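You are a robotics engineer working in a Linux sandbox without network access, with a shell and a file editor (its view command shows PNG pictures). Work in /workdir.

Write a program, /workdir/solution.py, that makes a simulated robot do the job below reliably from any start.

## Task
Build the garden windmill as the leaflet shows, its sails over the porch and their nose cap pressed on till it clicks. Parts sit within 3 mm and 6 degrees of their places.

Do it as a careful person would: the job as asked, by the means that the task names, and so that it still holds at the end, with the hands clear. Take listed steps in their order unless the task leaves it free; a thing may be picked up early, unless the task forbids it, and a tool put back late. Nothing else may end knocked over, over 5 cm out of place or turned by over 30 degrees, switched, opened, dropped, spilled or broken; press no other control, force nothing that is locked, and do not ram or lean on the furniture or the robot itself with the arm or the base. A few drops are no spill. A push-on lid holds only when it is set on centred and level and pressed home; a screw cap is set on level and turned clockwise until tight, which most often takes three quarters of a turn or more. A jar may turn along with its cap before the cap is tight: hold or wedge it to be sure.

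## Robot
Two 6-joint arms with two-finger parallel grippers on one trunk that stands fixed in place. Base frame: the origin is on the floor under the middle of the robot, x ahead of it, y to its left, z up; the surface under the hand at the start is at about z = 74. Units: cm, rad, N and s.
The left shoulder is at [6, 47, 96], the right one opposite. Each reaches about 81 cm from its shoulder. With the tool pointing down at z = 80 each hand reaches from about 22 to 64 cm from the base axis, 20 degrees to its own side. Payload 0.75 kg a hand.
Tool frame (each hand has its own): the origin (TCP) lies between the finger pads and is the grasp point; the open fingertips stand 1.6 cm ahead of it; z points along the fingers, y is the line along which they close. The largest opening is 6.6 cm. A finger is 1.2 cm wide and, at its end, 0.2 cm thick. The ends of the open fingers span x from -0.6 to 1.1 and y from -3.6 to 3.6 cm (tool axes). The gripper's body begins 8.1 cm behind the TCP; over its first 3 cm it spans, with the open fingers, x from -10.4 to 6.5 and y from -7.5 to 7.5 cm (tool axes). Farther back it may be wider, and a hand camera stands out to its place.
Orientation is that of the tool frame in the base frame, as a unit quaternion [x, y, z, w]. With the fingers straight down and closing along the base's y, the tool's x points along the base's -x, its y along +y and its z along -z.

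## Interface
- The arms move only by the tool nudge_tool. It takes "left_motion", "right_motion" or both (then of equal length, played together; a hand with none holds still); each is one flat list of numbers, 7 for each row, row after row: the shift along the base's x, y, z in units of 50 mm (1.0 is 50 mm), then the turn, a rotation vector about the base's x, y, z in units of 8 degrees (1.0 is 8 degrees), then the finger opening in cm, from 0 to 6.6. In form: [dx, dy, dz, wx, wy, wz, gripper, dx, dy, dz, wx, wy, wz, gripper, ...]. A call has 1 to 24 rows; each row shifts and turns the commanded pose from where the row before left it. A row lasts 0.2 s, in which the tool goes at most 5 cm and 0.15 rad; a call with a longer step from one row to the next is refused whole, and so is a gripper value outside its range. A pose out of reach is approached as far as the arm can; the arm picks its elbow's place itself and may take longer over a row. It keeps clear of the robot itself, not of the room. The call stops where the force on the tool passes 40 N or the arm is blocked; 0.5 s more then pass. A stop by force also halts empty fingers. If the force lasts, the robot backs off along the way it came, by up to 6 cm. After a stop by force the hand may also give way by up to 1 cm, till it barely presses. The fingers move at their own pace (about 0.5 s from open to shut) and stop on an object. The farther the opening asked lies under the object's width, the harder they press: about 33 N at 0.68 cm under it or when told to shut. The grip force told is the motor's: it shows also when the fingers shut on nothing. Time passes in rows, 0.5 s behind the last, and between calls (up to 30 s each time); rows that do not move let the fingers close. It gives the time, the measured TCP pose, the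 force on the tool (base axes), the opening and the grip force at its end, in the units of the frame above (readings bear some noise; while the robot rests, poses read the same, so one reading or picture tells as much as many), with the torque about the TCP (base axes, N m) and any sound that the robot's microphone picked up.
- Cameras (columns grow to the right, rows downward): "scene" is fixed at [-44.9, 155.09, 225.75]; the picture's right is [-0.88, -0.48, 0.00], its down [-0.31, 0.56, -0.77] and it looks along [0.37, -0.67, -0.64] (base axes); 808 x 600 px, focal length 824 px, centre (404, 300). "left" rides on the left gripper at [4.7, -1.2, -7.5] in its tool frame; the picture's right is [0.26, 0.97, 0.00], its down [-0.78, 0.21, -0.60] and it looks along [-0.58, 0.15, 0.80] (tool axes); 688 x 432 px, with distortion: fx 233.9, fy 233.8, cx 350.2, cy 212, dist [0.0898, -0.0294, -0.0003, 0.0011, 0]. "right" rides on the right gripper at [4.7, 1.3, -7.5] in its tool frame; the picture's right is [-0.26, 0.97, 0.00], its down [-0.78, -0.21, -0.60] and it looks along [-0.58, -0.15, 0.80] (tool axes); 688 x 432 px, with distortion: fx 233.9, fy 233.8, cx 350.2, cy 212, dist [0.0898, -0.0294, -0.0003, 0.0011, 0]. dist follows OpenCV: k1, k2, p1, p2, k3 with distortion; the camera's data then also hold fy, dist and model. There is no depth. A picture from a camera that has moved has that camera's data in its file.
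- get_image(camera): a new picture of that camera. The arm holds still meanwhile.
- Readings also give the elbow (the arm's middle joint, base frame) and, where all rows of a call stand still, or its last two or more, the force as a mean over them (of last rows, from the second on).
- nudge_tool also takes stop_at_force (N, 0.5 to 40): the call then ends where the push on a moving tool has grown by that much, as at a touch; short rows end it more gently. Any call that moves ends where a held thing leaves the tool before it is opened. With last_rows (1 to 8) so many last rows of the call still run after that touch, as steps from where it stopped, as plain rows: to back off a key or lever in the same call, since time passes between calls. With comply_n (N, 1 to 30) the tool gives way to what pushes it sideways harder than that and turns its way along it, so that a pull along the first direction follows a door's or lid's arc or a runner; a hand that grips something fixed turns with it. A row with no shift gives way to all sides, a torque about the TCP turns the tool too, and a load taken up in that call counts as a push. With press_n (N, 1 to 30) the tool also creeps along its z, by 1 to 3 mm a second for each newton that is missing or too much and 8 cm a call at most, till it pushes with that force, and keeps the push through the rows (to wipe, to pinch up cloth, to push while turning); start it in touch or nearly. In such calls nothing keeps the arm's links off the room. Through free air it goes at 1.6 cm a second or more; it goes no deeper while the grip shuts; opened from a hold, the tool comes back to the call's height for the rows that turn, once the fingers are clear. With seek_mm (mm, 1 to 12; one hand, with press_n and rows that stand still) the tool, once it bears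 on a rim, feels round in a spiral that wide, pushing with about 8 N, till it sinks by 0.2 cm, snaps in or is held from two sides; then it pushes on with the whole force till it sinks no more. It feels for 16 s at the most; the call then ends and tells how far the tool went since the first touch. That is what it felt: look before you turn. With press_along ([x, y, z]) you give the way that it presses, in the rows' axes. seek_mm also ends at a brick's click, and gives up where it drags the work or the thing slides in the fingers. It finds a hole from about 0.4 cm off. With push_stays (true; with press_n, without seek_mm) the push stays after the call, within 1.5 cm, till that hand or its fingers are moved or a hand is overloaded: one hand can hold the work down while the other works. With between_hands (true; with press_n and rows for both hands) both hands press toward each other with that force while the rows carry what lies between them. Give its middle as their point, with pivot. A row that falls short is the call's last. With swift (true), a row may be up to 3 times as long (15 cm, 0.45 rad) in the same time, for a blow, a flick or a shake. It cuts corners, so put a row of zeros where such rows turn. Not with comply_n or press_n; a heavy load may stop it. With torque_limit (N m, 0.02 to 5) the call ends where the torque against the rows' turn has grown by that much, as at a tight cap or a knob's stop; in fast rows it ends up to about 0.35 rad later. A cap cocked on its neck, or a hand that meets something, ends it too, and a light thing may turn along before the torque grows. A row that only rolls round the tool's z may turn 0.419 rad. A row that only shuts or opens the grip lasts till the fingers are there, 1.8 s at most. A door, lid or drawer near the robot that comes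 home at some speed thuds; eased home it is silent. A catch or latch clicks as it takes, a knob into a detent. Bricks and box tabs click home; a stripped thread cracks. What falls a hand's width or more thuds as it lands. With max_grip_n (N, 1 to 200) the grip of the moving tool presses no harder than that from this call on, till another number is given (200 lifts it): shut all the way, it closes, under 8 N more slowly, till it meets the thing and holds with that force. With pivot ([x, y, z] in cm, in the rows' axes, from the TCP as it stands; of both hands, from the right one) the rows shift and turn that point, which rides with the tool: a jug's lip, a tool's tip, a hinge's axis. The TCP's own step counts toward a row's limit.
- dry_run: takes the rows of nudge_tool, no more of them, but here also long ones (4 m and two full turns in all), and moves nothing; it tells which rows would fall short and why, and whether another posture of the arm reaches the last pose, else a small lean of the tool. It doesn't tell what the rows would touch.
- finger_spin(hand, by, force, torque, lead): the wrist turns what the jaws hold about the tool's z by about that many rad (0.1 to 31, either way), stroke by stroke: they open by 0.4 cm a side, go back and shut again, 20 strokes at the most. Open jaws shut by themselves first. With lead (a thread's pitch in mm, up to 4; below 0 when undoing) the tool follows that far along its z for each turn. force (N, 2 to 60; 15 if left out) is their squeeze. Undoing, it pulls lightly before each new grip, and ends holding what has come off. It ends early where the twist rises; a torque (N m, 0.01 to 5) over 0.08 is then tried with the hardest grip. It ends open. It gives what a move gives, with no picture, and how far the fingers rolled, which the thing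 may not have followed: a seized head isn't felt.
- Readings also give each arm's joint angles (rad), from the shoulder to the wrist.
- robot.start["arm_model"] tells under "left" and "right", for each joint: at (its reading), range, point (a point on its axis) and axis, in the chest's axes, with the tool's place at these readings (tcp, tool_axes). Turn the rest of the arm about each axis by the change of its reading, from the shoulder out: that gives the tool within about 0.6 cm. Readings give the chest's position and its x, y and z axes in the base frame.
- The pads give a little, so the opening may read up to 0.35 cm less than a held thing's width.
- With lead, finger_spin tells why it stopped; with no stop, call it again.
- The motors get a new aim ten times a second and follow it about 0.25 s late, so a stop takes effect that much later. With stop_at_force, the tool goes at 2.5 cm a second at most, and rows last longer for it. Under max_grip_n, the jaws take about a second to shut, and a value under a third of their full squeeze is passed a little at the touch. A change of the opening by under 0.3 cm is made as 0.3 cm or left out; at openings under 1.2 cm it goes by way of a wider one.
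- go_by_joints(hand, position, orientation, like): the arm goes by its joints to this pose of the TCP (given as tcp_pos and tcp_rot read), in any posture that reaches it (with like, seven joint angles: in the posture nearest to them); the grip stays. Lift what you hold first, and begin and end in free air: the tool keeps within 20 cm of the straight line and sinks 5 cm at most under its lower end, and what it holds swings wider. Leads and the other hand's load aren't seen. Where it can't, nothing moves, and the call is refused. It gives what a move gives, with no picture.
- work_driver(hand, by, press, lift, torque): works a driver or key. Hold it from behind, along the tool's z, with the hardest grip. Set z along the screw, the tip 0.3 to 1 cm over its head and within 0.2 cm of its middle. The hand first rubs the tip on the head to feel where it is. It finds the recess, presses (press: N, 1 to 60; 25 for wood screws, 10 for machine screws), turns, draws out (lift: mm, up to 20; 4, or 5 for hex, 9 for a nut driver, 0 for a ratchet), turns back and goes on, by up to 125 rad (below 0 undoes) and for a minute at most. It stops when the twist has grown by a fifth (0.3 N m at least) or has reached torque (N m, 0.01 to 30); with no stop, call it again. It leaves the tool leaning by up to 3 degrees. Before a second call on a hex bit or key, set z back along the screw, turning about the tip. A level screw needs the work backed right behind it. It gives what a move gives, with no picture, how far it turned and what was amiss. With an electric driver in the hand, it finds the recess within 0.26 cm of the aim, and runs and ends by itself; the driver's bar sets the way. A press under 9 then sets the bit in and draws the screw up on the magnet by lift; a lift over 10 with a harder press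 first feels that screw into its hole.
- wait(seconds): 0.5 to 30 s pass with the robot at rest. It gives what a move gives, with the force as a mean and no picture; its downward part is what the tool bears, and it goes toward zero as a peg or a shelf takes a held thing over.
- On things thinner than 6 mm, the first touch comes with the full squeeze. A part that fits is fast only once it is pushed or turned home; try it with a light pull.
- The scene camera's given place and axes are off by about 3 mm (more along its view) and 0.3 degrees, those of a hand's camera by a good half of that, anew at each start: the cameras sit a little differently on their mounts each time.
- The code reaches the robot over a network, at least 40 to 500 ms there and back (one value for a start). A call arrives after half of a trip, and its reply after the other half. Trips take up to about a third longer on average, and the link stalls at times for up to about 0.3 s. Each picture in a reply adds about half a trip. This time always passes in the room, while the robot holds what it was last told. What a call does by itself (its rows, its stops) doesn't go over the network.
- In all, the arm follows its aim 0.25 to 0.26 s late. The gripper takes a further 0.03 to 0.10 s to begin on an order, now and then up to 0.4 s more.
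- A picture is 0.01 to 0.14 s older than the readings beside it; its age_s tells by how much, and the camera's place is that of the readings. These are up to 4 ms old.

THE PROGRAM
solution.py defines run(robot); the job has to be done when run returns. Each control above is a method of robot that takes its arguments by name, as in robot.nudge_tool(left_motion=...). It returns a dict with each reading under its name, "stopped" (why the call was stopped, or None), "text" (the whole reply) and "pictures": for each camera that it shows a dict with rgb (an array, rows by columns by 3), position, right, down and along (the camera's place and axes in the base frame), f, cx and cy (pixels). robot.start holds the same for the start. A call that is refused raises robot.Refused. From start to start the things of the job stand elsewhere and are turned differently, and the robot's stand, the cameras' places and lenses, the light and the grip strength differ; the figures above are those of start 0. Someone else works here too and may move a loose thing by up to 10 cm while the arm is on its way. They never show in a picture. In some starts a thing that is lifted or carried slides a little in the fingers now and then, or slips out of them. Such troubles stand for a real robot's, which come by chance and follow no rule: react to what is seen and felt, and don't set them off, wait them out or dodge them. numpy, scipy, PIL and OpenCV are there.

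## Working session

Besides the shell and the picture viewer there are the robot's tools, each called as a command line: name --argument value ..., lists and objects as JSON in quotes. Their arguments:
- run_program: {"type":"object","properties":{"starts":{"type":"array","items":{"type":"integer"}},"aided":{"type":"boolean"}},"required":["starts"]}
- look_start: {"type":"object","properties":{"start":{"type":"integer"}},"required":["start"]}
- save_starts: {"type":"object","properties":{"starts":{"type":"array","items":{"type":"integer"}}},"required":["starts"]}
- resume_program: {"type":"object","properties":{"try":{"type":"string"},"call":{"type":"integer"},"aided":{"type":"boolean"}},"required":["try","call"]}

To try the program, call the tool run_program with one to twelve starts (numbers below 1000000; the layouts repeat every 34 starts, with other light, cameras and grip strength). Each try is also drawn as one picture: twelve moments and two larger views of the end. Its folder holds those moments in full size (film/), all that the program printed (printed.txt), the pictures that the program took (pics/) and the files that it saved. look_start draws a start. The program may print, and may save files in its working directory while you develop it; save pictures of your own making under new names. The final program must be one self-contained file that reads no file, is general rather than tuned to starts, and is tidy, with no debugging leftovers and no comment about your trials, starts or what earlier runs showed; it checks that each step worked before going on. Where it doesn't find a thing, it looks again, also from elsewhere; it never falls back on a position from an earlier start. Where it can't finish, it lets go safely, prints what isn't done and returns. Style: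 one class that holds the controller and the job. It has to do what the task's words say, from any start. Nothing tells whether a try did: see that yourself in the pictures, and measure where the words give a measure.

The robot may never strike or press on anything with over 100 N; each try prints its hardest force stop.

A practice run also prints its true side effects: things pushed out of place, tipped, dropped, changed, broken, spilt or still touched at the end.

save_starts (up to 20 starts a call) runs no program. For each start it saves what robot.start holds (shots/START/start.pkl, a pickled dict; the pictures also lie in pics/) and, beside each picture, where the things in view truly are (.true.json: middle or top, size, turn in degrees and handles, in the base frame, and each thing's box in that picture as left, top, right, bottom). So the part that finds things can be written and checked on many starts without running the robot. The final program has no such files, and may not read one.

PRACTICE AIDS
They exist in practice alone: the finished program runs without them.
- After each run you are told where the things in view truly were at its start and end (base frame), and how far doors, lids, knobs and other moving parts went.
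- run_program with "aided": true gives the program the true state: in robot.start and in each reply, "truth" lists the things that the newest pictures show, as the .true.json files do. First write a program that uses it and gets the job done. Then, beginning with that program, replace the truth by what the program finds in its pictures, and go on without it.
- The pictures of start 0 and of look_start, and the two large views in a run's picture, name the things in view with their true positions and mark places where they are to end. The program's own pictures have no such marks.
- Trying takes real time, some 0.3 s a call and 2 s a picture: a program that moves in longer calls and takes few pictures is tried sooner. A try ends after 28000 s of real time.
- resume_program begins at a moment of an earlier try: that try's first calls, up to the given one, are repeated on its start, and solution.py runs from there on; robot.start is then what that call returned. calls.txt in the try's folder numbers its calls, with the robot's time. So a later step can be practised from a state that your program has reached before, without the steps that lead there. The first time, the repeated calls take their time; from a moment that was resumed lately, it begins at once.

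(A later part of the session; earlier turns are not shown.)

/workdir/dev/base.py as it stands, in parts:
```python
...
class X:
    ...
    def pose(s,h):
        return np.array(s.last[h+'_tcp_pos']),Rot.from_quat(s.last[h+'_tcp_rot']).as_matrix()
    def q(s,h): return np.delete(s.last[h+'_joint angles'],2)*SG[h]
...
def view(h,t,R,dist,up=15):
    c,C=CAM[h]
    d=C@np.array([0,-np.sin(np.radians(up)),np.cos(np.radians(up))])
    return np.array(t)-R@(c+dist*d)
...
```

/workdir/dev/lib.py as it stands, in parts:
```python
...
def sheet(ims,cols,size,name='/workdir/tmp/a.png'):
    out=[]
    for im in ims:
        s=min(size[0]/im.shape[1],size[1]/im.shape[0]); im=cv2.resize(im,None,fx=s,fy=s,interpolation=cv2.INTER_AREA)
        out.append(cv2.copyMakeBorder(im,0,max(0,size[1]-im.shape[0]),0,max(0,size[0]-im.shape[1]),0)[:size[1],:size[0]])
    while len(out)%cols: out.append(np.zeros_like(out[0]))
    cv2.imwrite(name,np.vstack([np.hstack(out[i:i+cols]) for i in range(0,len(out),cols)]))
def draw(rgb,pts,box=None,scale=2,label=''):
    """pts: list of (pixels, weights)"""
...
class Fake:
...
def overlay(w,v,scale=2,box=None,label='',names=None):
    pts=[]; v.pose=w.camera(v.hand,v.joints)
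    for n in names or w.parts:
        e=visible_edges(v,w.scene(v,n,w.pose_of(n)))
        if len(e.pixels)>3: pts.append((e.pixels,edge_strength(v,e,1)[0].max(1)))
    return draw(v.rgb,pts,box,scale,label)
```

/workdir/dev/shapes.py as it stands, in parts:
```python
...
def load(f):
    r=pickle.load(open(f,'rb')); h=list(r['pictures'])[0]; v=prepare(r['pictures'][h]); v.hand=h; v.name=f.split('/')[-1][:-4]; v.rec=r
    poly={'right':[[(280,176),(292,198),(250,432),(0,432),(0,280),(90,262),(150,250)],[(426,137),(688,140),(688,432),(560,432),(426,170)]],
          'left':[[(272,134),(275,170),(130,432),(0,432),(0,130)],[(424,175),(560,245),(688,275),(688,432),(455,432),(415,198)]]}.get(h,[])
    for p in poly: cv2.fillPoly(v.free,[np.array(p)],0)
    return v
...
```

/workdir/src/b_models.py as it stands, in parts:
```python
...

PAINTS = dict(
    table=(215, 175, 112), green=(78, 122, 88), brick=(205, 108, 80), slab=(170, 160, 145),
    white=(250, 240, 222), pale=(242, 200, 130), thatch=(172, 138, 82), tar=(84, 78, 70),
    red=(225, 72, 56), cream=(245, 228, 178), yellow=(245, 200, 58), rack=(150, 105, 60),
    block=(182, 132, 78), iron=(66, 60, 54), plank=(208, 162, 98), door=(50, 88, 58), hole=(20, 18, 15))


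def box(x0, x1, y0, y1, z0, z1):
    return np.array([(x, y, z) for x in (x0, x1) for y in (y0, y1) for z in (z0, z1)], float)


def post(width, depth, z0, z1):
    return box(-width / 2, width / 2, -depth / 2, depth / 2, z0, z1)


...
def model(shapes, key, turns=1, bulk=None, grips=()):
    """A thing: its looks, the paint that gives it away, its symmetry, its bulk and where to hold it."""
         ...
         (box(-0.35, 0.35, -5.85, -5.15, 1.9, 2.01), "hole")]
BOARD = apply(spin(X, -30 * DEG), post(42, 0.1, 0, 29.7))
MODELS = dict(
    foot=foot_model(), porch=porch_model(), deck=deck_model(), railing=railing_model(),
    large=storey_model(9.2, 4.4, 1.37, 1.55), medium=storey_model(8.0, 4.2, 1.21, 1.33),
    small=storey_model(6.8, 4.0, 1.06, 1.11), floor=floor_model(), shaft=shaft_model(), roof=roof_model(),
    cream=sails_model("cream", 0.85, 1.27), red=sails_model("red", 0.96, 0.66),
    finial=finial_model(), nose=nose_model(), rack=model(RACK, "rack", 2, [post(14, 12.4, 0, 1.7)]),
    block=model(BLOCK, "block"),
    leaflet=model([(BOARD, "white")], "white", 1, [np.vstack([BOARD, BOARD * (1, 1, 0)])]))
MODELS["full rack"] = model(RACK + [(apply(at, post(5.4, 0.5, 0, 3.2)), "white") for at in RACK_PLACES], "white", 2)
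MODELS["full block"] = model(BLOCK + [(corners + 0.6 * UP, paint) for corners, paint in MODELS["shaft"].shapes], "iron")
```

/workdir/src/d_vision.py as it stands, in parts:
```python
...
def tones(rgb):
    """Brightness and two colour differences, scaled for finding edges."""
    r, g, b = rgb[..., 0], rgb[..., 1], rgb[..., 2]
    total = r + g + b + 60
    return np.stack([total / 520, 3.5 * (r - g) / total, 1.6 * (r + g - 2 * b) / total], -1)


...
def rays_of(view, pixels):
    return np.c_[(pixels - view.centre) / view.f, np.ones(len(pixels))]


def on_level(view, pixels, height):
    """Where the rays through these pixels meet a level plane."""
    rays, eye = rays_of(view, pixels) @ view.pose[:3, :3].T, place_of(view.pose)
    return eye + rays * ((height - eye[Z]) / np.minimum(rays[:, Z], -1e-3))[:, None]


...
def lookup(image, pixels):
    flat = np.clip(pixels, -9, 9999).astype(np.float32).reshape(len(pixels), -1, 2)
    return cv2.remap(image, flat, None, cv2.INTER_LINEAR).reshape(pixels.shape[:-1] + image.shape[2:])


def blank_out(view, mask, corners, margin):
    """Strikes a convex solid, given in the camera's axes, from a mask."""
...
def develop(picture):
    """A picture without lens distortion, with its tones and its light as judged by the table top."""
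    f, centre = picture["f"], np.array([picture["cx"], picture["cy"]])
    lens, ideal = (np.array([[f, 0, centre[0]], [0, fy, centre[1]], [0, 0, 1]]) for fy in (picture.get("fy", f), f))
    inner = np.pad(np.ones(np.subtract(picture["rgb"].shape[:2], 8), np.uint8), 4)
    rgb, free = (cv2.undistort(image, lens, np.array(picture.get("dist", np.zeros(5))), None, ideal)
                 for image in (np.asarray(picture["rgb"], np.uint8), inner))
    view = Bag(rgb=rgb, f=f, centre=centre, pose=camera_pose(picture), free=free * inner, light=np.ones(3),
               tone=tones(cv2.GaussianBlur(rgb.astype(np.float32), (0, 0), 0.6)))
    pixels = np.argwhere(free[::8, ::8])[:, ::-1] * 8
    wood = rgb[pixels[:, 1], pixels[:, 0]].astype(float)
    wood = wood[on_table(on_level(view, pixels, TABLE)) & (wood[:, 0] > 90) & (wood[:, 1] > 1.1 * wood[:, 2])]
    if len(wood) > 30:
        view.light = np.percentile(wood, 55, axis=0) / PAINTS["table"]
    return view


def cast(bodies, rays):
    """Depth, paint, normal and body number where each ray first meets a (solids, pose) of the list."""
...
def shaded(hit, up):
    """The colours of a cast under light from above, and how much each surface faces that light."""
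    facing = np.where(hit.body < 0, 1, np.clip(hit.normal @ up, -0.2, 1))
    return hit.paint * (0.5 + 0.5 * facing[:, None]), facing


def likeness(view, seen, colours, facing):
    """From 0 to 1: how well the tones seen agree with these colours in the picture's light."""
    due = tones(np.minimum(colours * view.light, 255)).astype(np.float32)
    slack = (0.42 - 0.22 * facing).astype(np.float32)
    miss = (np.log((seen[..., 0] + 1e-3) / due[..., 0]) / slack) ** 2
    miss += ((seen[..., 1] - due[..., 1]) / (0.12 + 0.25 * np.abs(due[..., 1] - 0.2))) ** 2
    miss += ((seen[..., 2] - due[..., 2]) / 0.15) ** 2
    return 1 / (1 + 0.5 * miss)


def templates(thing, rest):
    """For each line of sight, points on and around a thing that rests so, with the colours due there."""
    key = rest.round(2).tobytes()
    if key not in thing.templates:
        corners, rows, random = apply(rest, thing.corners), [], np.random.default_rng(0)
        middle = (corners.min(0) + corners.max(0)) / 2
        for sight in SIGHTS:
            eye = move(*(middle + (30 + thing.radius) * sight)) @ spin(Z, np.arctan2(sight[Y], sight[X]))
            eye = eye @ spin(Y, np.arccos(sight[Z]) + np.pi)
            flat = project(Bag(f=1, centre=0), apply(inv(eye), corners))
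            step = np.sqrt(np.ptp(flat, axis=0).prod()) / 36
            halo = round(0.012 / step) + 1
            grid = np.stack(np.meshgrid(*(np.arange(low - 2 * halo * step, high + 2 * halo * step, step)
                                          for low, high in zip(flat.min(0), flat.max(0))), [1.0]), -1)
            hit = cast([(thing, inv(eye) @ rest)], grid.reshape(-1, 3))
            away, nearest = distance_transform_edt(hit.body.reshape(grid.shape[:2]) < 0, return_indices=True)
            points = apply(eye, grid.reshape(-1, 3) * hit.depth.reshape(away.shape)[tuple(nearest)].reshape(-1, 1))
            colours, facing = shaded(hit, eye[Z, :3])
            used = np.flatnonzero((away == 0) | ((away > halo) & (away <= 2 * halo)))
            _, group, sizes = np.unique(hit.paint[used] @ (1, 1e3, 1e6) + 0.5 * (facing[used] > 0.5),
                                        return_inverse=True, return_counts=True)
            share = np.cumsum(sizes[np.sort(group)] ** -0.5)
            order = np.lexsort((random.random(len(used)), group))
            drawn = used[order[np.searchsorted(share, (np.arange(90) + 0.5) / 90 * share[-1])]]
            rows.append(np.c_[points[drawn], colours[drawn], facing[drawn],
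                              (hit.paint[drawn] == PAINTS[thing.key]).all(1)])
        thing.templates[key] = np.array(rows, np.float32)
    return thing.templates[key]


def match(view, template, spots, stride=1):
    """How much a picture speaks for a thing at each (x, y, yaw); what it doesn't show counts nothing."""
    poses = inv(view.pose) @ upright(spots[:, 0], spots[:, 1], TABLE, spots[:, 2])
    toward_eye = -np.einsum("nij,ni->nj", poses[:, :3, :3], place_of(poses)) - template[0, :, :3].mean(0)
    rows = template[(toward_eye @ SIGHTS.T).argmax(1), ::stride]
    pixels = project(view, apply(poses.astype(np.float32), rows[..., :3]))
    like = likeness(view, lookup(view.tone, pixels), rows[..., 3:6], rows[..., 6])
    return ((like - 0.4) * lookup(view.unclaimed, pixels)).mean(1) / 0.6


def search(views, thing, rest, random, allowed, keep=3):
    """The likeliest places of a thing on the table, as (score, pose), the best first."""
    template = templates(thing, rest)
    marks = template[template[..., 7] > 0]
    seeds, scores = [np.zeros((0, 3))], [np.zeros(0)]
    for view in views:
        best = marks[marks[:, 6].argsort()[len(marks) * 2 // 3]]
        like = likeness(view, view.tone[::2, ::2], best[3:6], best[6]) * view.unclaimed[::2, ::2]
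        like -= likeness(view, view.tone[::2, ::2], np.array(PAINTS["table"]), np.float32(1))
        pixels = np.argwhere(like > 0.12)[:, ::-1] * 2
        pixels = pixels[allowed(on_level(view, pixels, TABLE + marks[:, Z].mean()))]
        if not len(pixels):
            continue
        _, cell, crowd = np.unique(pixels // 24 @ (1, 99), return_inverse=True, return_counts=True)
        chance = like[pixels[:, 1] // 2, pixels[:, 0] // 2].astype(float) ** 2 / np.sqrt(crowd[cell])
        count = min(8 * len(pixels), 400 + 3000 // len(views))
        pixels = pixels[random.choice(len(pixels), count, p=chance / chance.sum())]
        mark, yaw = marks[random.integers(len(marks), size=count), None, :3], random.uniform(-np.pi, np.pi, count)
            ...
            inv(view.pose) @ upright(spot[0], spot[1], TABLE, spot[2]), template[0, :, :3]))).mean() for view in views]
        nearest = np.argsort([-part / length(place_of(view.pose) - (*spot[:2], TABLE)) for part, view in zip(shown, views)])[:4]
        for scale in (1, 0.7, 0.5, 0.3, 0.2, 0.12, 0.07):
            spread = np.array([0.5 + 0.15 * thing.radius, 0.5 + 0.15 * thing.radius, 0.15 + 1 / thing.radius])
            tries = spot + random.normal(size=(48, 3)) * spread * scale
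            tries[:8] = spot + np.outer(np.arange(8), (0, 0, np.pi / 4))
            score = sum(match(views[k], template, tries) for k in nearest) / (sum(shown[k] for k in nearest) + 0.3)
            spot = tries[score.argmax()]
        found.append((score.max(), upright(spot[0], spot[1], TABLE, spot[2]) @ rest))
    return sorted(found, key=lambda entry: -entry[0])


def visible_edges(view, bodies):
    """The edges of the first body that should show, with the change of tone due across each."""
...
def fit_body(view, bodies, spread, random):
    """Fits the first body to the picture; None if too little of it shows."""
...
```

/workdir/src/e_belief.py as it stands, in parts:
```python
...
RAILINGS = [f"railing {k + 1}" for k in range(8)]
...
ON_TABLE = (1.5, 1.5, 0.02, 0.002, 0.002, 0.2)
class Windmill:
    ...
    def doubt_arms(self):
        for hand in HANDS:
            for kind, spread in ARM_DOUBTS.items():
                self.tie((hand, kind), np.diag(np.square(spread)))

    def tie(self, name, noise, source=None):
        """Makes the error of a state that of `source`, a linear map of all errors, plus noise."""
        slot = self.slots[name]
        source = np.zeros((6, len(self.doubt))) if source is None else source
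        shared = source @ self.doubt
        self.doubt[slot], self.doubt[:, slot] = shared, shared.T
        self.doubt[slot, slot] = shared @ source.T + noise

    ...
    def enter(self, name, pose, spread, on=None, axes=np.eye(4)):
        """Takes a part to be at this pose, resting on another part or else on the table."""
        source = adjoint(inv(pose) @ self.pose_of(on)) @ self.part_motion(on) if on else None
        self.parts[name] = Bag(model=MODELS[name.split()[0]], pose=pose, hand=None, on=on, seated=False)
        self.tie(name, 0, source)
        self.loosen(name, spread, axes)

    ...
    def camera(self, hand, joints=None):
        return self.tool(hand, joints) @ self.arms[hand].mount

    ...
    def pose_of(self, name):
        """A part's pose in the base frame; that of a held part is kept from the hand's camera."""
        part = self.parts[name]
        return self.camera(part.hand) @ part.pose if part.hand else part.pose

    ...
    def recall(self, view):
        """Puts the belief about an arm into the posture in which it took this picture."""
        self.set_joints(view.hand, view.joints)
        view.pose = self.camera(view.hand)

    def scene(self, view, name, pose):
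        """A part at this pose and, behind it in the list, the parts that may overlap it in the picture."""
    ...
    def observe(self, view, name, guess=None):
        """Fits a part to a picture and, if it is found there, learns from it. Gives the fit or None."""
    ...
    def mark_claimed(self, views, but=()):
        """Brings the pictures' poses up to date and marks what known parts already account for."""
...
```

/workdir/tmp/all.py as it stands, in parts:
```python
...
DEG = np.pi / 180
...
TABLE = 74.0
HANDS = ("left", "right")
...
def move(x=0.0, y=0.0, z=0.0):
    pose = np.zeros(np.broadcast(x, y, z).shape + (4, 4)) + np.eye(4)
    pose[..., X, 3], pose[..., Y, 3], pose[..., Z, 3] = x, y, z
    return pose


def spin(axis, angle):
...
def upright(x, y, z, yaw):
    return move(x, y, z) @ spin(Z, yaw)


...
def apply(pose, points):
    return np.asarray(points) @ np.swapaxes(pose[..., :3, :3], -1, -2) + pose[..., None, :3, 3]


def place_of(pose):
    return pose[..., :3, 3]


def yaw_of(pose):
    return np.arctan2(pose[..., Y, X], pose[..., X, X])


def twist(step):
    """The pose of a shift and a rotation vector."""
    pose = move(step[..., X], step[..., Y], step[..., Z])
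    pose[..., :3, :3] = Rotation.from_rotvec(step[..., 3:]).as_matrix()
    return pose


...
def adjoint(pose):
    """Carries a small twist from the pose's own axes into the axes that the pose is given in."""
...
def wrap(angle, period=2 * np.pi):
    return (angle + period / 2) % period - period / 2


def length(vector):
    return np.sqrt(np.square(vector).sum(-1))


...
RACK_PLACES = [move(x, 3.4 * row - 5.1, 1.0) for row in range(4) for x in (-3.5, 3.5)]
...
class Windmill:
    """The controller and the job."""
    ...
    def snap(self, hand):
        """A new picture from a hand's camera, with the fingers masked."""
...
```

View /workdir/tmp/a.png

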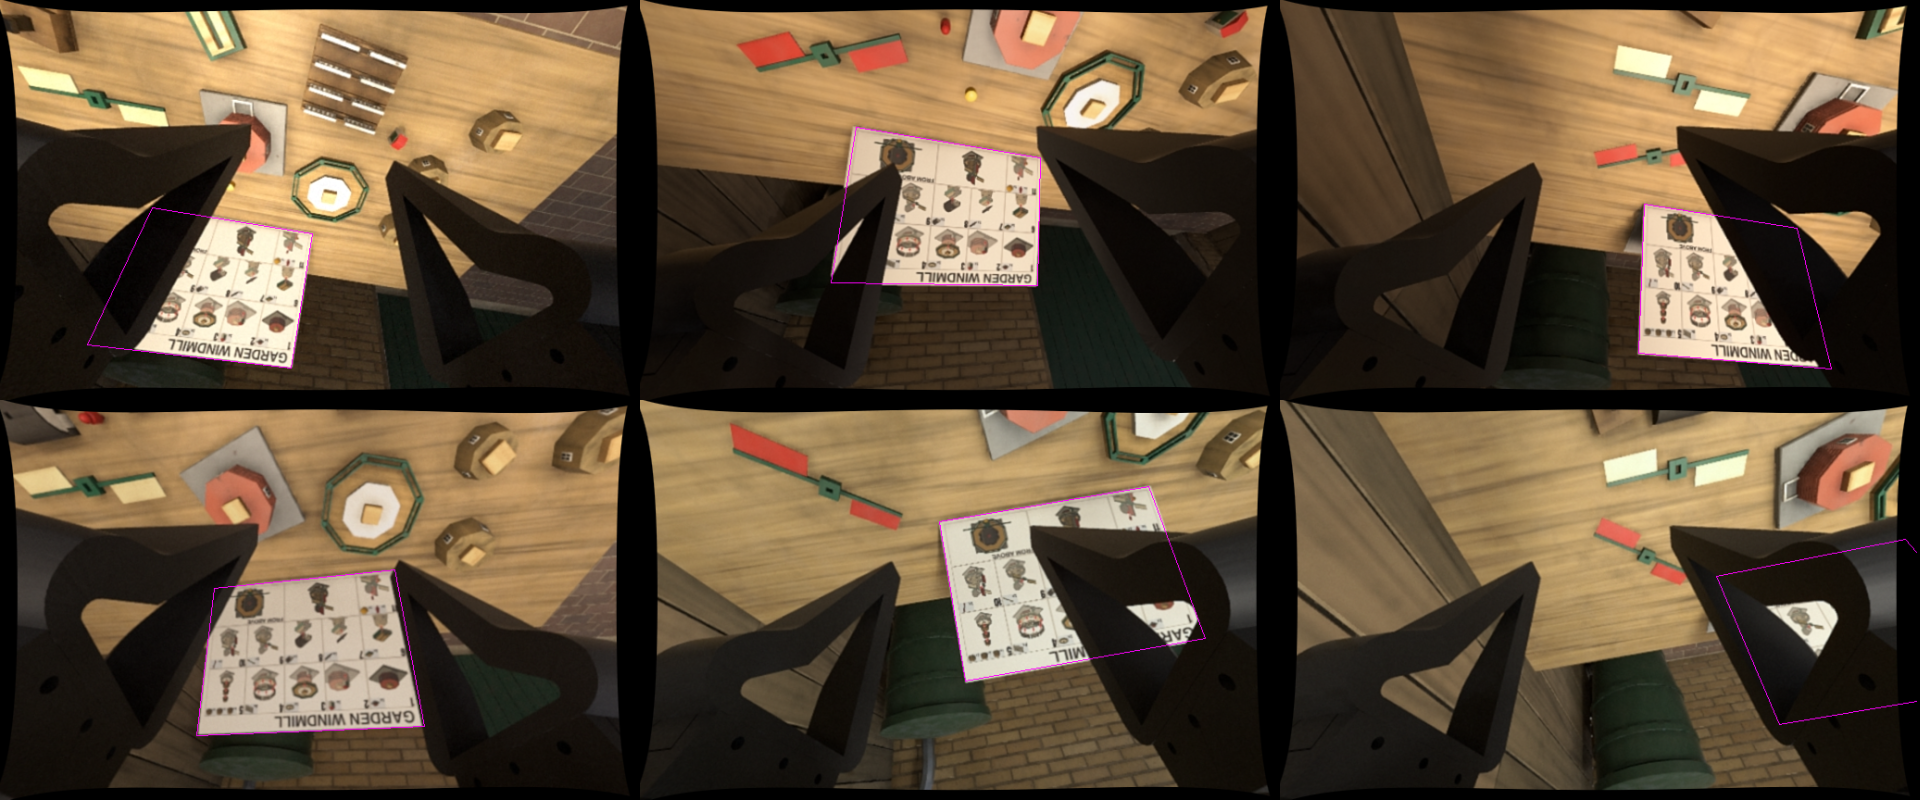

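```bash
cd /workdir && python - <<'E'
s=open('src/b_models.py').read()
s=s.replace('BOARD = apply(spin(X, -30 * DEG), post(42, 0.1, 0, 29.7))','BOARD = apply(spin(X, -29 * DEG), post(42, 0.02, 0, 30.2))')
s=s.replace('leaflet=model([(BOARD, "white")], "white"','leaflet=model([(BOARD, "paper")], "paper"').replace('hole=(20, 18, 15))','hole=(20, 18, 15),\n    paper=(310, 295, 260))')
open('src/b_models.py','w').write(s)
s=open('src/d_vision.py').read()
a=s.index("            points = apply(eye, grid"); b=s.index("        thing.templates[key] =")
s=s[:a]+'''            away, nearest = away.ravel(), np.ravel_multi_index(nearest, away.shape).ravel()
            used = np.flatnonzero((away == 0) | ((away > halo) & (away <= 2 * halo)))
            colours, facing = shaded(hit, eye[Z, :3])
            _, group, sizes = np.unique(hit.paint[used] @ (1, 1e3, 1e6) + 0.5 * (facing[used] > 0.5),
                                        return_inverse=True, return_counts=True)
            share = np.cumsum(sizes[np.sort(group)] ** -0.5)
            order = np.lexsort((random.random(len(used)), group))
            drawn = used[order[np.searchsorted(share, (np.arange(120) + 0.5) / 120 * share[-1])]]
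            source = nearest[drawn]
            rows.append(np.c_[apply(eye, grid.reshape(-1, 3)[drawn] * hit.depth[source, None]), colours[source],
                              facing[source], away[drawn] == 0, (hit.paint[drawn] == PAINTS[thing.key]).all(1)])
'''+s[b:]
s=s.replace('''"""For each line of sight, points on and around a thing that rests so, with the colours due there."""''','''"""For each line of sight, points on and around a thing that rests so.

    A row holds the point, the thing's colour there or next to it, how much that surface faces the light,
    whether the point is on the thing, and whether it bears the key paint.
    """''')
s=s.replace('''    like = likeness(view, lookup(view.tone, pixels), rows[..., 3:6], rows[..., 6])
    return ((like - 0.4) * lookup(view.unclaimed, pixels)).mean(1) / 0.6''','''    like = likeness(view, lookup(view.tone, pixels), rows[..., 3:6], rows[..., 6])
    vote = 2 * like / (like + lookup(view.wood, pixels) + 0.1) - 1
    return (np.where(rows[..., 7] > 0, vote, -np.maximum(vote, 0)) * lookup(view.unclaimed, pixels)).mean(1)''')
s=s.replace("marks = template[template[..., 7] > 0]","marks = template[template[..., 8] > 0]")
s=s.replace('''        like -= likeness(view, view.tone[::2, ::2], np.array(PAINTS["table"]), np.float32(1))
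''','''        like -= view.wood[::2, ::2]
''')
s=s.replace('''PAINTS["table"]
    return view''','''PAINTS["table"]
    view.wood = likeness(view, view.tone, np.array(PAINTS["table"]), np.float32(1))
    return view''')
s=s.replace("    return 1 / (1 + 0.5 * miss)\n","    return 1 / (1 + 0.25 * miss) ** 2\n")
open('src/d_vision.py','w').write(s)
E
cat > dev/paint.py <<'E'
from lib import *
keep=pickle.load(open('/workdir/tmp/cal.pkl','rb')); S={}
for s in range(0,34,2):
    t=time.time(); r=Fake(s); w=Windmill(r); views=[w.snap(h) for i in range(6) for h in HANDS]; P=dict(keep[s][1])
    for v,p in zip(views,keep[s][0]): v.pose=p; v.unclaimed=v.free.copy()
    def claim(n):
        for v in views:
            for c,_ in MODELS[n].bulk.shapes: blank_out(v,v.unclaimed,apply(inv(v.pose)@P[n],c),1)
    for n in P: claim(n)
    o=[]
    for n in ('leaflet','full rack','red','cream','roof','full block','finial','nose'):
        c=search(views,MODELS[n],np.eye(4),w.random,on_table); P[n]=c[0][1]; claim(n); o.append(n[-5:]+str(np.array([a for a,b in c][:2])))
    if s<12: print(s,*o,round(time.time()-t,1))
    for v in views:
        g=np.stack(np.meshgrid(np.arange(0,688,2),np.arange(0,432,2)),-1); px=g.reshape(-1,2)
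        hit=cast([(MODELS[n],inv(v.pose)@p) for n,p in P.items()],rays_of(v,px)); col,fac=shaded(hit,v.pose[2,:3])
        for nm,c in PAINTS.items():
            for k,sel in (('top',fac>.4),('side',fac<.4)):
                m=(hit.paint==c).all(1)&sel&(v.free[::2,::2].ravel()>0)
                if nm=='table': q=on_level(v,px,74); m&=(q[:,0]>27)&(q[:,0]<70)&(np.abs(q[:,1])<45)
                m=cv2.erode(m.reshape(g.shape[:2]).astype(np.uint8),np.ones((3,3)))>0
                x=v.rgb[::2,::2][m].astype(float); f=fac.reshape(m.shape)[m]
                if len(x): i=w.random.integers(len(x),size=min(len(x),30)); S.setdefault((nm,k),[]).append(np.c_[x[i]/v.light,f[i],x[i].max(1)>250])
for k,x in sorted(S.items()):
    x=np.vstack(x); sat=x[:,4].mean(); t=tones(x[:,:3]); t[:,0]=np.log(t[:,0])
    print('%-8s%-5s'%k,len(x),np.median(x[:,:3],0).round(),'unsat',np.median(x[x[:,4]==0,:3],0).round(),'f %.2f sat %.2f'%(x[:,3].mean(),sat),'tone',np.median(t,0)[1:],'sd',np.subtract(*np.percentile(t,[90,10],axis=0))/2.56)
E
python dev/paint.py
```

```text
0 aflet[0.36 0.34]  rack[0.12 0.  ] red[ 0.14 -0.15] cream[0.24 0.23] roof[0.19 0.18] block[0.07 0.  ] inial[0.28 0.28] nose[ 0.   -0.06] 1.4
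2 aflet[0.33 0.31]  rack[0.25 0.  ] red[0.24 0.23] cream[0.21 0.07] roof[0.28 0.28] block[0.07 0.07] inial[0.32 0.29] nose[0.17 0.16] 0.8
4 aflet[0.34 0.3 ]  rack[0.22 0.08] red[ 0.18 -0.1 ] cream[ 0.24 -0.24] roof[0.25 0.15] block[0.03 0.02] inial[0.28 0.28] nose[0.15 0.13] 0.8
6 aflet[0.34 0.27]  rack[ 0.17 -0.01] red[ 0.1  -0.25] cream[0.24 0.23] roof[0.17 0.06] block[0. 0.] inial[-0.07 -0.13] nose[0. 0.] 0.8
8 aflet[0.29 0.29]  rack[0.21 0.  ] red[ 0.15 -0.21] cream[0.31 0.23] roof[ 0.13 -0.02] block[0. 0.] inial[0.28 0.28] nose[-0.04 -0.04] 0.8
10 aflet[0.24 0.21]  rack[0.04 0.01] red[ 0.27 -0.25] cream[0.07 0.02] roof[0.13 0.1 ] block[0.17 0.  ] inial[0.25 0.23] nose[0.18 0.17] 0.8
block   side  910 [92. 69. 40.] unsat [92. 69. 40.] f 0.00 sat 0.00 tone [0.27 0.46] sd [0.26 0.09 0.13]
block   top   1385 [136. 107.  66.] unsat [136. 107.  66.] f 1.00 sat 0.00 tone [0.28 0.47] sd [0.31 0.09 0.12]
brick   side  3630 [127.  73.  51.] unsat [127.  73.  51.] f -0.00 sat 0.00 tone [0.62 0.51] sd [0.18 0.17 0.1 ]
brick   top   3816 [239. 143. 102.] unsat [239. 141. 101.] f 1.00 sat 0.16 tone [0.62 0.52] sd [0.08 0.08 0.06]
cream   top   3213 [253. 246. 201.] unsat [251. 238. 195.] f 1.00 sat 0.42 tone [0.05 0.2 ] sd [0.09 0.04 0.08]
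door    side  85 [49. 64. 38.] unsat [49. 64. 38.] f 0.00 sat 0.00 tone [-0.23  0.33] sd [0.18 0.11 0.07]
green   side  967 [48. 61. 36.] unsat [48. 61. 36.] f 0.00 sat 0.00 tone [-0.06  0.34] sd [0.42 0.21 0.1 ]
green   top   3053 [100. 134.  96.] unsat [100. 134.  96.] f 1.00 sat 0.00 tone [-0.29  0.16] sd [0.18 0.11 0.03]
hole    top   6 [71. 62. 45.] unsat [71. 62. 45.] f 0.99 sat 0.00 tone [0.24 0.33] sd [0.25 0.08 0.1 ]
iron    side  543 [63. 51. 33.] unsat [63. 51. 33.] f 0.00 sat 0.00 tone [0.22 0.37] sd [0.19 0.06 0.08]
iron    top   43 [64. 53. 40.] unsat [64. 53. 40.] f 1.00 sat 0.00 tone [0.09 0.2 ] sd [0.42 0.07 0.06]
pale    side  1694 [132.  94.  48.] unsat [132.  94.  48.] f -0.00 sat 0.00 tone [0.38 0.63] sd [0.23 0.16 0.15]
pale    top   5265 [266. 242. 157.] unsat [278. 239. 150.] f 1.00 sat 0.58 tone [0.12 0.44] sd [0.07 0.11 0.09]
paper   top   5790 [245. 239. 208.] unsat [217. 203. 172.] f 0.48 sat 0.29 tone [0.05 0.17] sd [0.34 0.09 0.1 ]
plank   side  6 [97. 72. 37.] unsat [97. 72. 37.] f -0.00 sat 0.00 tone [0.3  0.56] sd [0.08 0.03 0.03]
plank   top   4053 [232. 187. 110.] unsat [230. 185. 109.] f 1.00 sat 0.10 tone [0.27 0.54] sd [0.09 0.02 0.02]
rack    side  59 [81. 54. 23.] unsat [81. 54. 23.] f 0.00 sat 0.00 tone [0.45 0.65] sd [0.51 0.12 0.12]
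rack    top   2278 [148. 113.  70.] unsat [148. 113.  70.] f 1.00 sat 0.00 tone [0.31 0.49] sd [0.13 0.02 0.03]
red     side  105 [146.  44.  25.] unsat [146.  44.  25.] f 0.00 sat 0.00 tone [1.33 0.81] sd [0.15 0.13 0.04]
red     top   4034 [249.  98.  73.] unsat [250.  95.  70.] f 0.97 sat 0.31 tone [1.12 0.67] sd [0.08 0.15 0.08]
slab    side  392 [93. 81. 60.] unsat [93. 81. 60.] f -0.00 sat 0.00 tone [0.14 0.28] sd [0.15 0.04 0.07]
slab    top   4657 [191. 183. 155.] unsat [191. 183. 155.] f 1.00 sat 0.00 tone [0.05 0.17] sd [0.1  0.01 0.02]
table   top   6120 [222. 182. 116.] unsat [220. 180. 115.] f 1.00 sat 0.07 tone [0.24 0.47] sd [0.11 0.02 0.02]
tar     side  1312 [76. 65. 51.] unsat [76. 65. 51.] f 0.13 sat 0.00 tone [0.15 0.25] sd [0.35 0.06 0.08]
tar     top   1693 [95. 84. 67.] unsat [95. 84. 67.] f 0.87 sat 0.00 tone [0.13 0.23] sd [0.23 0.06 0.08]
thatch  side  4129 [117.  91.  50.] unsat [117.  91.  50.] f 0.14 sat 0.00 tone [0.29 0.54] sd [0.12 0.02 0.03]
thatch  top   3802 [196. 163. 100.] unsat [196. 163. 100.] f 1.00 sat 0.00 tone [0.22 0.48] sd [0.09 0.01 0.02]
white   side  2212 [152. 134. 100.] unsat [151. 133.  99.] f 0.01 sat 0.03 tone [0.13 0.29] sd [0.22 0.06 0.08]
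white   top   3581 [271. 270. 251.] unsat [285. 284. 258.] f 1.00 sat 0.69 tone [0.   0.08] sd [0.08 0.03 0.05]
yellow  side  248 [175. 121.  17.] unsat [168. 114.  15.] f -0.00 sat 0.15 tone [0.48 1.06] sd [0.36 0.15 0.28]
yellow  top   865 [276. 243. 110.] unsat [283. 240. 107.] f 0.85 sat 0.58 tone [0.16 0.7 ] sd [0.08 0.12 0.2 ]
```

```bash
cd /workdir && python - <<'E'
s=open('src/b_models.py').read()
a=s.index('PAINTS = dict('); b=s.index('def box')
s=s[:a]+'''PAINTS = dict(
    table=(217, 177, 113), green=(96, 130, 93), brick=(235, 140, 100), slab=(188, 180, 152),
    white=(295, 290, 262), pale=(278, 236, 150), thatch=(194, 160, 98), tar=(100, 92, 78),
    red=(250, 95, 70), cream=(255, 243, 197), yellow=(295, 238, 90), rack=(146, 111, 68),
    block=(195, 148, 92), iron=(80, 72, 62), plank=(228, 183, 107), door=(96, 130, 93), hole=(45, 40, 32),
    paper=(330, 330, 310))
SIDE_LIGHT = np.array([0.52, 0.46, 0.39])


'''+s[b:]
open('src/b_models.py','w').write(s)
s=open('src/d_vision.py').read()
s=s.replace("hit.paint * (0.5 + 0.5 * facing[:, None]), facing","hit.paint * (SIDE_LIGHT + (1 - SIDE_LIGHT) * facing[:, None]), facing")
s=s.replace("(0.42 - 0.22 * facing)","(0.32 - 0.14 * facing)").replace("(0.12 + 0.25 * np.abs(due[..., 1] - 0.2))","(0.06 + 0.25 * np.abs(due[..., 1] - 0.24))").replace("due[..., 2]) / 0.15)","due[..., 2]) / (0.07 + 0.15 * np.abs(due[..., 2] - 0.47)))")
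open('src/d_vision.py','w').write(s)
s=open('dev/paint.py').read()
s=s.replace("    if s<12: print","""    if s<12:
        for v in (views[1],views[3],views[9]):
            ims.append(draw(v.rgb,[(visible_edges(v,[(MODELS[n],inv(v.pose)@P[n])]).pixels,None) for n in list(P)[7:]],scale=1))
        print""").replace("S={}","S={}; ims=[]")
s=s.replace("    print('%-8s","    if k[0] in 'block iron tar paper yellow hole': print('%-8s")+"sheet(ims,3,(660,330))\n"
s=s.replace("scale=1))","scale=1)[:340])")
open('dev/paint.py','w').write(s)
E
python dev/paint.py
```

```text
0 aflet[0.42 0.42]  rack[0.2 0. ] red[ 0.2 -0.2] cream[0.07 0.  ] roof[0.42 0.26] block[0. 0.] inial[0.24 0.  ] nose[0. 0.] 1.4
2 aflet[0.37 0.31]  rack[ 0.31 -0.  ] red[0.26 0.26] cream[0.28 0.19] roof[0.41 0.13] block[0.1 0. ] inial[0.3  0.29] nose[0.3  0.25] 0.9
4 aflet[0.46 0.38]  rack[0.3 0. ] red[ 0.3  -0.06] cream[0.34 0.33] roof[0.39 0.16] block[0.11 0.  ] inial[0.26 0.26] nose[0.23 0.22] 0.9Traceback (most recent call last):
  File "/workdir/dev/paint.py", line 12, in <module>
    c=search(views,MODELS[n],np.eye(4),w.random,on_table); P[n]=c[0][1]; claim(n); o.append(n[-5:]+str(np.array([a for a,b in c][:2])))
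                                                                ~^^^
IndexError: list index out of range
```

View /workdir/tmp/a.png

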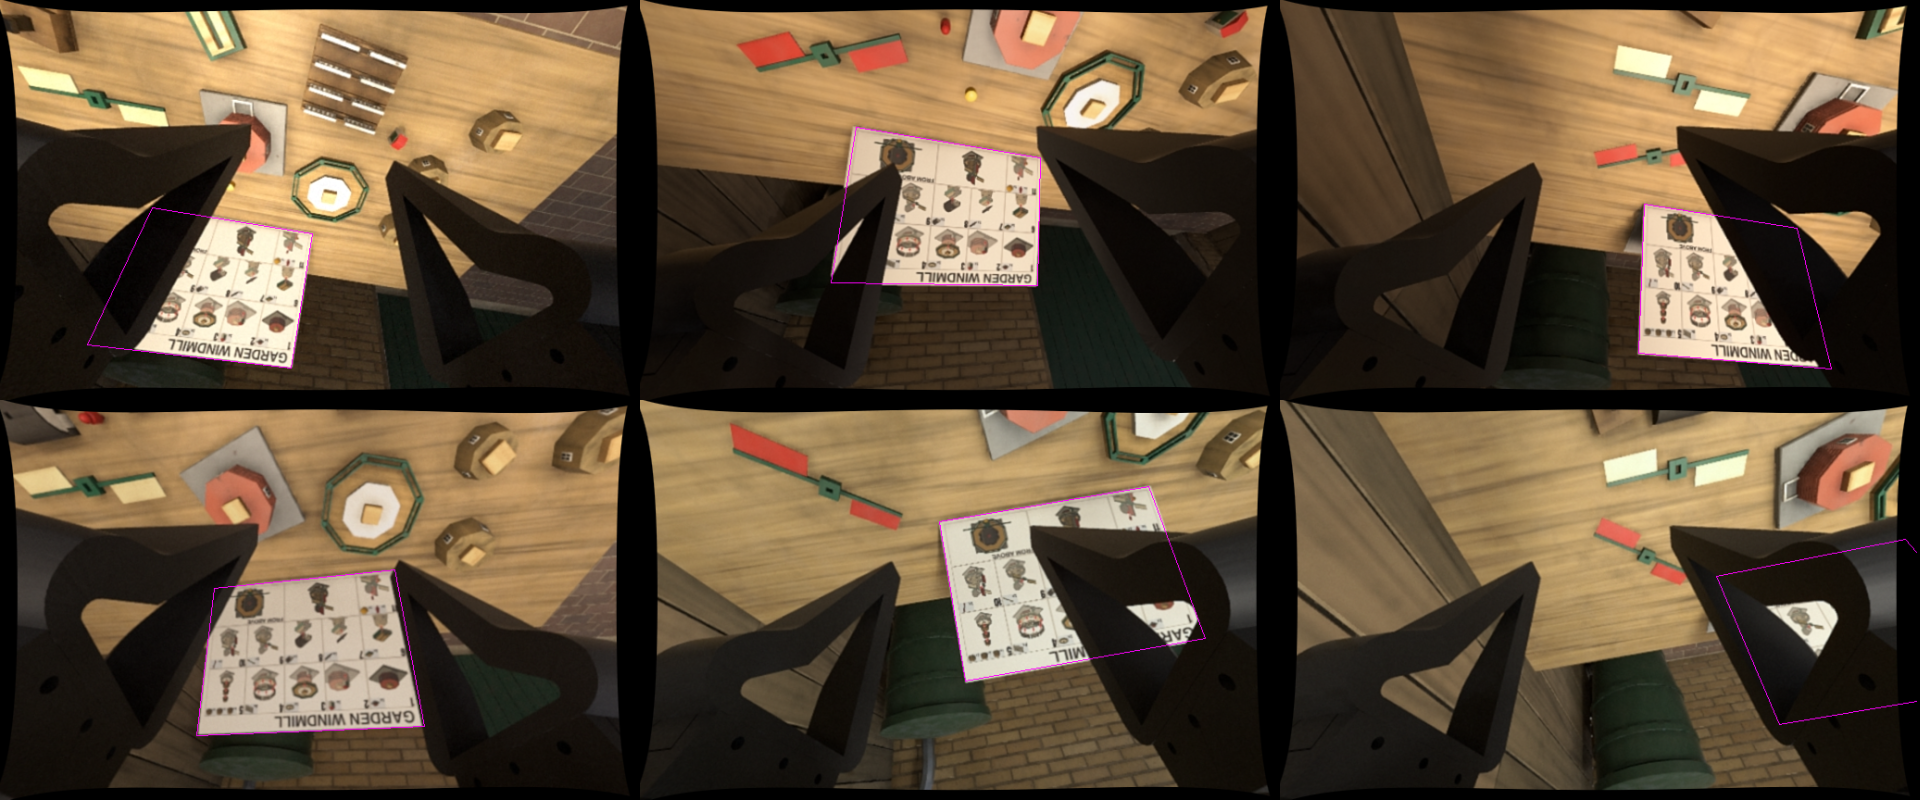

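```bash
cd /workdir && python - <<'E'
s=open('src/d_vision.py').read()
s=s.replace("found.append((score.max(), upright(spot[0], spot[1], TABLE, spot[2]) @ rest))\n    return sorted(found, key=lambda entry: -entry[0])",
"found.append(Bag(score=score.max(), pose=upright(spot[0], spot[1], TABLE, spot[2]) @ rest,\n                         views=[views[k] for k in nearest if shown[k] > 0.25]))\n    return found")
s=s.replace('"""The likeliest places of a thing on the table, as (score, pose), the best first."""','"""The likeliest poses of a thing on the table by its colours, each with the pictures that show it best."""')
open('src/d_vision.py','w').write(s)
E
cat >> src/e_belief.py <<'E'
    def locate(self, views, name, rests=(np.eye(4),), allowed=on_table, slack=1.0):
        """The best place for a thing by colours and edges, or None if there is no good one."""
        thing, best = MODELS[name] if name in MODELS else self.parts[name].model, None
        for rest in rests:
            for found in search(views, thing, rest, self.random, allowed):
                root = adjoint(inv(rest)) * (0.3, 0.3, 0.15, 0.01, 0.01, 0.02 + 0.2 / thing.radius) * slack
                fits = [fit_body(view, self.scene(view, name, found.pose), root @ root.T, self.random)
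                        for view in found.views if found.score > -0.1]
                found.fits = [fit for fit in fits if fit]
                if found.fits:
                    found.quality = sum(fit.weights.sum() for fit in found.fits) / (20 + sum(len(fit.weights) for fit in found.fits))
                    found.merit = found.quality + 0.5 * found.score
                    self.trace("cand", name, place_of(found.pose)[:2], yaw_of(found.pose) / DEG, found.score, found.quality)
                    if found.merit > (best.merit if best else 0.1):
                        best = found
        if best:
            best.pose = best.pose @ twist(max(best.fits, key=lambda fit: fit.quality * fit.weights.sum()).step)
        return best

    def learn_from(self, views, names):
        for view in views:
            self.recall(view)
            for name in names:
                self.observe(view, name)

    def face_right_way(self, views, name, turns):
        """Turns the belief about a nearly symmetric part the way the colours say; gives how clearly they do."""
        part = self.parts[name]
        ways, votes = spin(Z, np.arange(turns) * 2 * np.pi / turns), np.zeros(turns)
        for view in views:
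            view.pose = self.camera(view.hand, view.joints)
            bodies = self.scene(view, name, self.pose_of(name))
            outside = np.ones_like(view.free)
            blank_out(view, outside, apply(bodies[0][1], part.model.corners), 0)
            pixels = np.argwhere(view.free > outside)[:, ::-1]
            stride = len(pixels) // 3000 + 1
            if len(pixels) < 20:
                continue
            seen = lookup(view.tone, pixels[::stride])
            hits = [cast([(part.model, bodies[0][1] @ way)] + bodies[1:], rays_of(view, pixels[::stride])) for way in ways]
            votes += [stride * likeness(view, seen, *shaded(hit, view.pose[Z, :3])).sum() for hit in hits]
        self.relabel(name, ways[votes.argmax()])
        return np.diff(np.sort(votes))[-1]

    def relabel(self, name, turn):
        """Gives a part new axes, as where a turn leaves it the same."""
        self.parts[name].pose = self.parts[name].pose @ turn
        self.tie(name, 0, adjoint(inv(turn)) @ np.eye(len(self.doubt))[self.slots[name]])

    def anchor_cameras(self, views):
        """Finds the foot with each hand's camera, which sets the arms' geometry roughly right."""
        self.mark_claimed(views)
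        sightings = []
        for hand in HANDS:
            finds = [self.locate([view], "foot", slack=3) for view in views if view.hand == hand]
            found = max(filter(None, finds), key=lambda found: found.merit * len(found.fits[0].weights) ** 0.3)
            sightings.append((found.views[0], inv(found.views[0].pose) @ found.pose))
        pose = sightings[0][0].pose @ sightings[0][1]
        for _ in range(2):
            self.doubt_arms()
            self.enter("foot", upright(*place_of(pose)[:2], TABLE, yaw_of(pose)), np.multiply(ON_TABLE, (4, 4, 1, 1, 1, 1)))
            for view, seen in sightings:
                self.recall(view)
                quarters = round((yaw_of(pose) - yaw_of(view.pose @ seen)) / (np.pi / 2))
                self.observe(view, "foot", seen @ spin(Z, quarters * np.pi / 2))
            self.learn_from(views, ["foot"])
            pose = self.pose_of("foot")

    def discover(self, views, name):
        """Looks for a thing in the pictures and enters it, with whatever it carries."""
        self.mark_claimed(views)
        found = self.locate(views, "full " + name if name in ("rack", "block") else name,
                            slack=6 if name == "leaflet" else 1.5)
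        if found:
            self.enter(name, upright(*place_of(found.pose)[:2], TABLE, yaw_of(found.pose)), (0.3, 0.3, 0.02, 0.002, 0.002, 0.05))
            carried = dict(rack=dict(zip(RAILINGS, RACK_PLACES)), block=dict(shaft=move(z=0.6))).get(name, {})
            for other, seat in carried.items():
                self.enter(other, self.pose_of(name) @ seat, (0.05, 0.03, 0.02, 0.01, 0.005, 0.01), on=name)
            if name != "leaflet":
                self.learn_from(found.views, [name, *carried])
            return found

    def trace(self, *what):
        pass

E
cat > dev/det.py <<'E'
from lib import *
args=[a for a in sys.argv[1:] if a.isdigit()]; show=[a for a in sys.argv[1:] if not a.isdigit()]
ims=[]; M={}; out={}
for s in map(int,args) if args else range(34):
    t=time.time(); r=Fake(s); w=Windmill(r); views=[w.snap(h) for i in range(6) for h in HANDS]
    w.trace=lambda *a: a[1].split()[-1] in show and print('  ',s,a[1],np.hstack(a[2:]))
    w.anchor_cameras(views); bad=[]
    for n in ['deck','rack','red','cream','leaflet','floor','large','medium','small','roof','block','porch','finial','nose']:
        f=w.discover(views,n)
        if not f: bad.append('no '+n)
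        else: M.setdefault(n,[]).append((f.merit,f.score,f.quality,s))
    for n,k in (('foot',4),('porch',2),('floor',2),('roof',2)):
        if n in w.parts: M.setdefault('flip '+n,[]).append((w.face_right_way(views,n,k),0,0,s))
    w.learn_from(views,[n for n in w.parts if n!='leaflet'])
    for n,p in r.truth.items():
        if n in w.parts:
            d=place_of(w.pose_of(n))-place_of(p); a=wrap(yaw_of(w.pose_of(n))-yaw_of(p),2*np.pi/MODELS[n].turns)/DEG
            if length(d)>1.0 or (abs(a)>4 and MODELS[n].turns<9): bad.append(f'{n} {d.round(1)} {a:.0f}')
    if bad: print(s,round(time.time()-t,1),bad)
    out[s]={n:w.pose_of(n) for n in w.parts}
    if args: ims+=[overlay(w,views[k],1,label=str(s))[:340] for k in (2,3,9)]
for n,m in M.items():
    m=np.array(sorted(m)); print('%-10s'%n,'median',np.median(m,0)[:3],'worst',*m[:3])
if ims: sheet(ims,3,(660,330))
else: pickle.dump(out,open('/workdir/tmp/layouts.pkl','wb'))
E
time python dev/det.py
```

```text
0 4.9 ['large [-0.7  0.9 -0. ] 1', 'medium [-0.7  0.9  0. ] 1', 'small [-0.8  0.7  0. ] 1']
2 4.0 ['foot [ 0.6  0.7 -0. ] -179', 'deck [0.3 0.8 0. ] -45', 'shaft [1.2 0.3 0. ] 1']
3 3.9 ['roof [-9.6 22.3  0. ] -50']
5 3.8 ['foot [-0.2  0.7 -0. ] -179', 'large [-0.8  0.8 -0. ] 1', 'medium [-0.9  0.6  0. ] 0']
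7 3.7 ['no floor', 'deck [-0.5 -0.3  0. ] -45', 'shaft [50.2 69.2  0. ] 19']
8 3.9 ['no floor', 'no roof', 'deck [-0.2  0.8  0. ] -44', 'large [-0.5  0.9  0. ] 1', 'medium [-0.3  1.  -0. ] 1']
9 4.0 ['porch [-0.9 -1.  -0. ] -1', 'deck [-0.4 -0.5  0. ] 44', 'floor [-0.7 -1.1 -0. ] -0', 'shaft [-0.9 -1.   0. ] -1']
14 4.0 ['deck [ 0.3 -0.3  0. ] 45']
15 3.8 ['no cream', 'deck [0.1 0.3 0. ] -45']
16 4.0 ['no roof']
17 4.0 ['roof [-0.1 -0.4 -0. ] 180']
18 4.0 ['no floor', 'porch [ 0.  -0.5 -0. ] -180', 'deck [ 0.1 -0.4  0. ] -45']
19 3.8 ['foot [ 0.2 -1.1 -0. ] -1', 'porch [ 0.5 -0.9 -0. ] -1', 'deck [ 0.6 -1.   0. ] -1', 'large [ 0.9 -1.  -0. ] -1', 'medium [ 0.9 -0.7 -0. ] -0', 'floor [-0.4 -1.7  0. ] -2', 'shaft [-0.4 -1.3 -0. ] -1', 'roof [-0.6 -1.5  0. ] -1', 'cream [-0.1 -1.5  0. ] -1']
21 3.9 ['foot [-1.1  0.3 -0. ] 1', 'porch [-1.3  0.3 -0. ] 1', 'deck [-1.2  0.5  0. ] -0', 'large [-1.2  0.5 -0. ] 0', 'medium [-1.3  0.5  0. ] 0', 'small [-1.3  0.5 -0. ] -0', 'floor [-1.3  0.1  0. ] -0', 'shaft [-1.2 -0.1 -0. ] -0', 'roof [39.7 77.2  0. ] 170']
22 3.9 ['deck [ 0.7 -0.1 -0. ] -45']
23 4.1 ['deck [-0.2 -0.1  0. ] 45']
24 4.0 ['no rack', 'porch [ 0.2 -0.3  0. ] 180', 'deck [ 0.4 -0.3  0. ] 45']
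25 3.9 ['no cream', 'deck [ 0.4 -0.6  0. ] 44', 'floor [ 0.2 -1.2 -0. ] -1', 'shaft [ 0.1 -1.1  0. ] -1']
26 3.9 ['foot [ 0.3  0.3 -0. ] -179', 'deck [-0.1  0.4  0. ] -44']
27 3.7 ['deck [0.1 0.2 0. ] -45']
28 3.9 ['no cream']
29 4.0 ['no small']
30 4.2 ['large [-0.6  1.  -0. ] 1', 'medium [-0.7  0.8  0. ] 1']
32 4.2 ['no cream', 'deck [-0.2  0.2  0. ] -45']
33 4.1 ['no cream', 'foot [ 1.  -0.6 -0. ] -0', 'deck [ 1.2 -0.5  0. ] 45', 'large [ 1.3 -0.4 -0. ] -1', 'medium [ 1.2 -0.2 -0. ] -1', 'small [ 1.2 -0.1 -0. ] -1', 'shaft [ 0.6 -1.   0. ] -1']
deck       median [0.49 0.14 0.42] worst [0.32 0.04 0.3  7.  ] [ 0.4   0.09  0.35 25.  ] [ 0.4   0.13  0.34 17.  ]
rack       median [0.51 0.28 0.37] worst [ 0.24 -0.03  0.25 18.  ] [ 0.26  0.03  0.24 32.  ] [0.32 0.1  0.27 7.  ]
red        median [0.6  0.25 0.49] worst [0.47 0.14 0.4  9.  ] [ 0.47  0.17  0.39 24.  ] [ 0.48  0.19  0.38 27.  ]
cream      median [0.61 0.3  0.46] worst [ 0.11  0.02  0.1  14.  ] [ 0.12  0.06  0.09 10.  ] [ 0.12  0.05  0.09 31.  ]
leaflet    median [0.92 0.36 0.75] worst [0.43 0.28 0.29 9.  ] [ 0.44  0.24  0.32 19.  ] [ 0.45  0.38  0.26 20.  ]
floor      median [0.51 0.12 0.45] worst [ 0.33  0.04  0.32 25.  ] [ 0.34  0.04  0.32 23.  ] [ 0.34  0.05  0.32 33.  ]
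large      median [0.52 0.14 0.45] worst [ 0.38  0.1   0.34 12.  ] [0.42 0.15 0.34 7.  ] [0.44 0.07 0.4  0.  ]
medium     median [0.56 0.17 0.47] worst [0.46 0.13 0.39 7.  ] [0.47 0.18 0.38 8.  ] [ 0.47  0.16  0.39 25.  ]
small      median [0.53 0.18 0.45] worst [0.4  0.1  0.35 7.  ] [0.43 0.12 0.37 0.  ] [ 0.47  0.17  0.39 17.  ]
roof       median [0.63 0.37 0.44] worst [0.12 0.09 0.08 3.  ] [0.17 0.12 0.11 6.  ] [ 0.17  0.16  0.09 29.  ]
block      median [0.39 0.11 0.34] worst [0.17 0.   0.17 7.  ] [ 0.25  0.04  0.23 15.  ] [ 0.26  0.09  0.22 23.  ]
porch      median [0.49 0.19 0.4 ] worst [ 0.18 -0.06  0.2   0.  ] [0.38 0.08 0.34 6.  ] [0.38 0.12 0.32 4.  ]
finial     median [0.36 0.26 0.23] worst [0.16 0.   0.16 6.  ] [ 0.25  0.14  0.18 28.  ] [ 0.26  0.2   0.16 15.  ]
nose       median [0.32 0.14 0.25] worst [0.11 0.   0.11 0.  ] [ 0.14 -0.1   0.18 29.  ] [ 0.17 -0.1   0.22  6.  ]
flip foot  median [207.18   0.     0.  ] worst [3.98 0.   0.   8.  ] [ 4.63  0.    0.   22.  ] [ 7.89  0.    0.   26.  ]
flip porch median [82.23  0.    0.  ] worst [2.26 0.   0.   2.  ] [2.51 0.   0.   0.  ] [ 2.75  0.    0.   32.  ]
flip floor median [243.84   0.     0.  ] worst [53.37  0.    0.    5.  ] [137.71   0.     0.     3.  ] [150.21   0.     0.     2.  ]
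flip roof  median [91.35  0.    0.  ] worst [ 1.56  0.    0.   29.  ] [ 3.23  0.    0.   15.  ] [ 4.67  0.    0.   22.  ]
real	2m16.616s
user	2m17.491s
sys	0m1.132s
```

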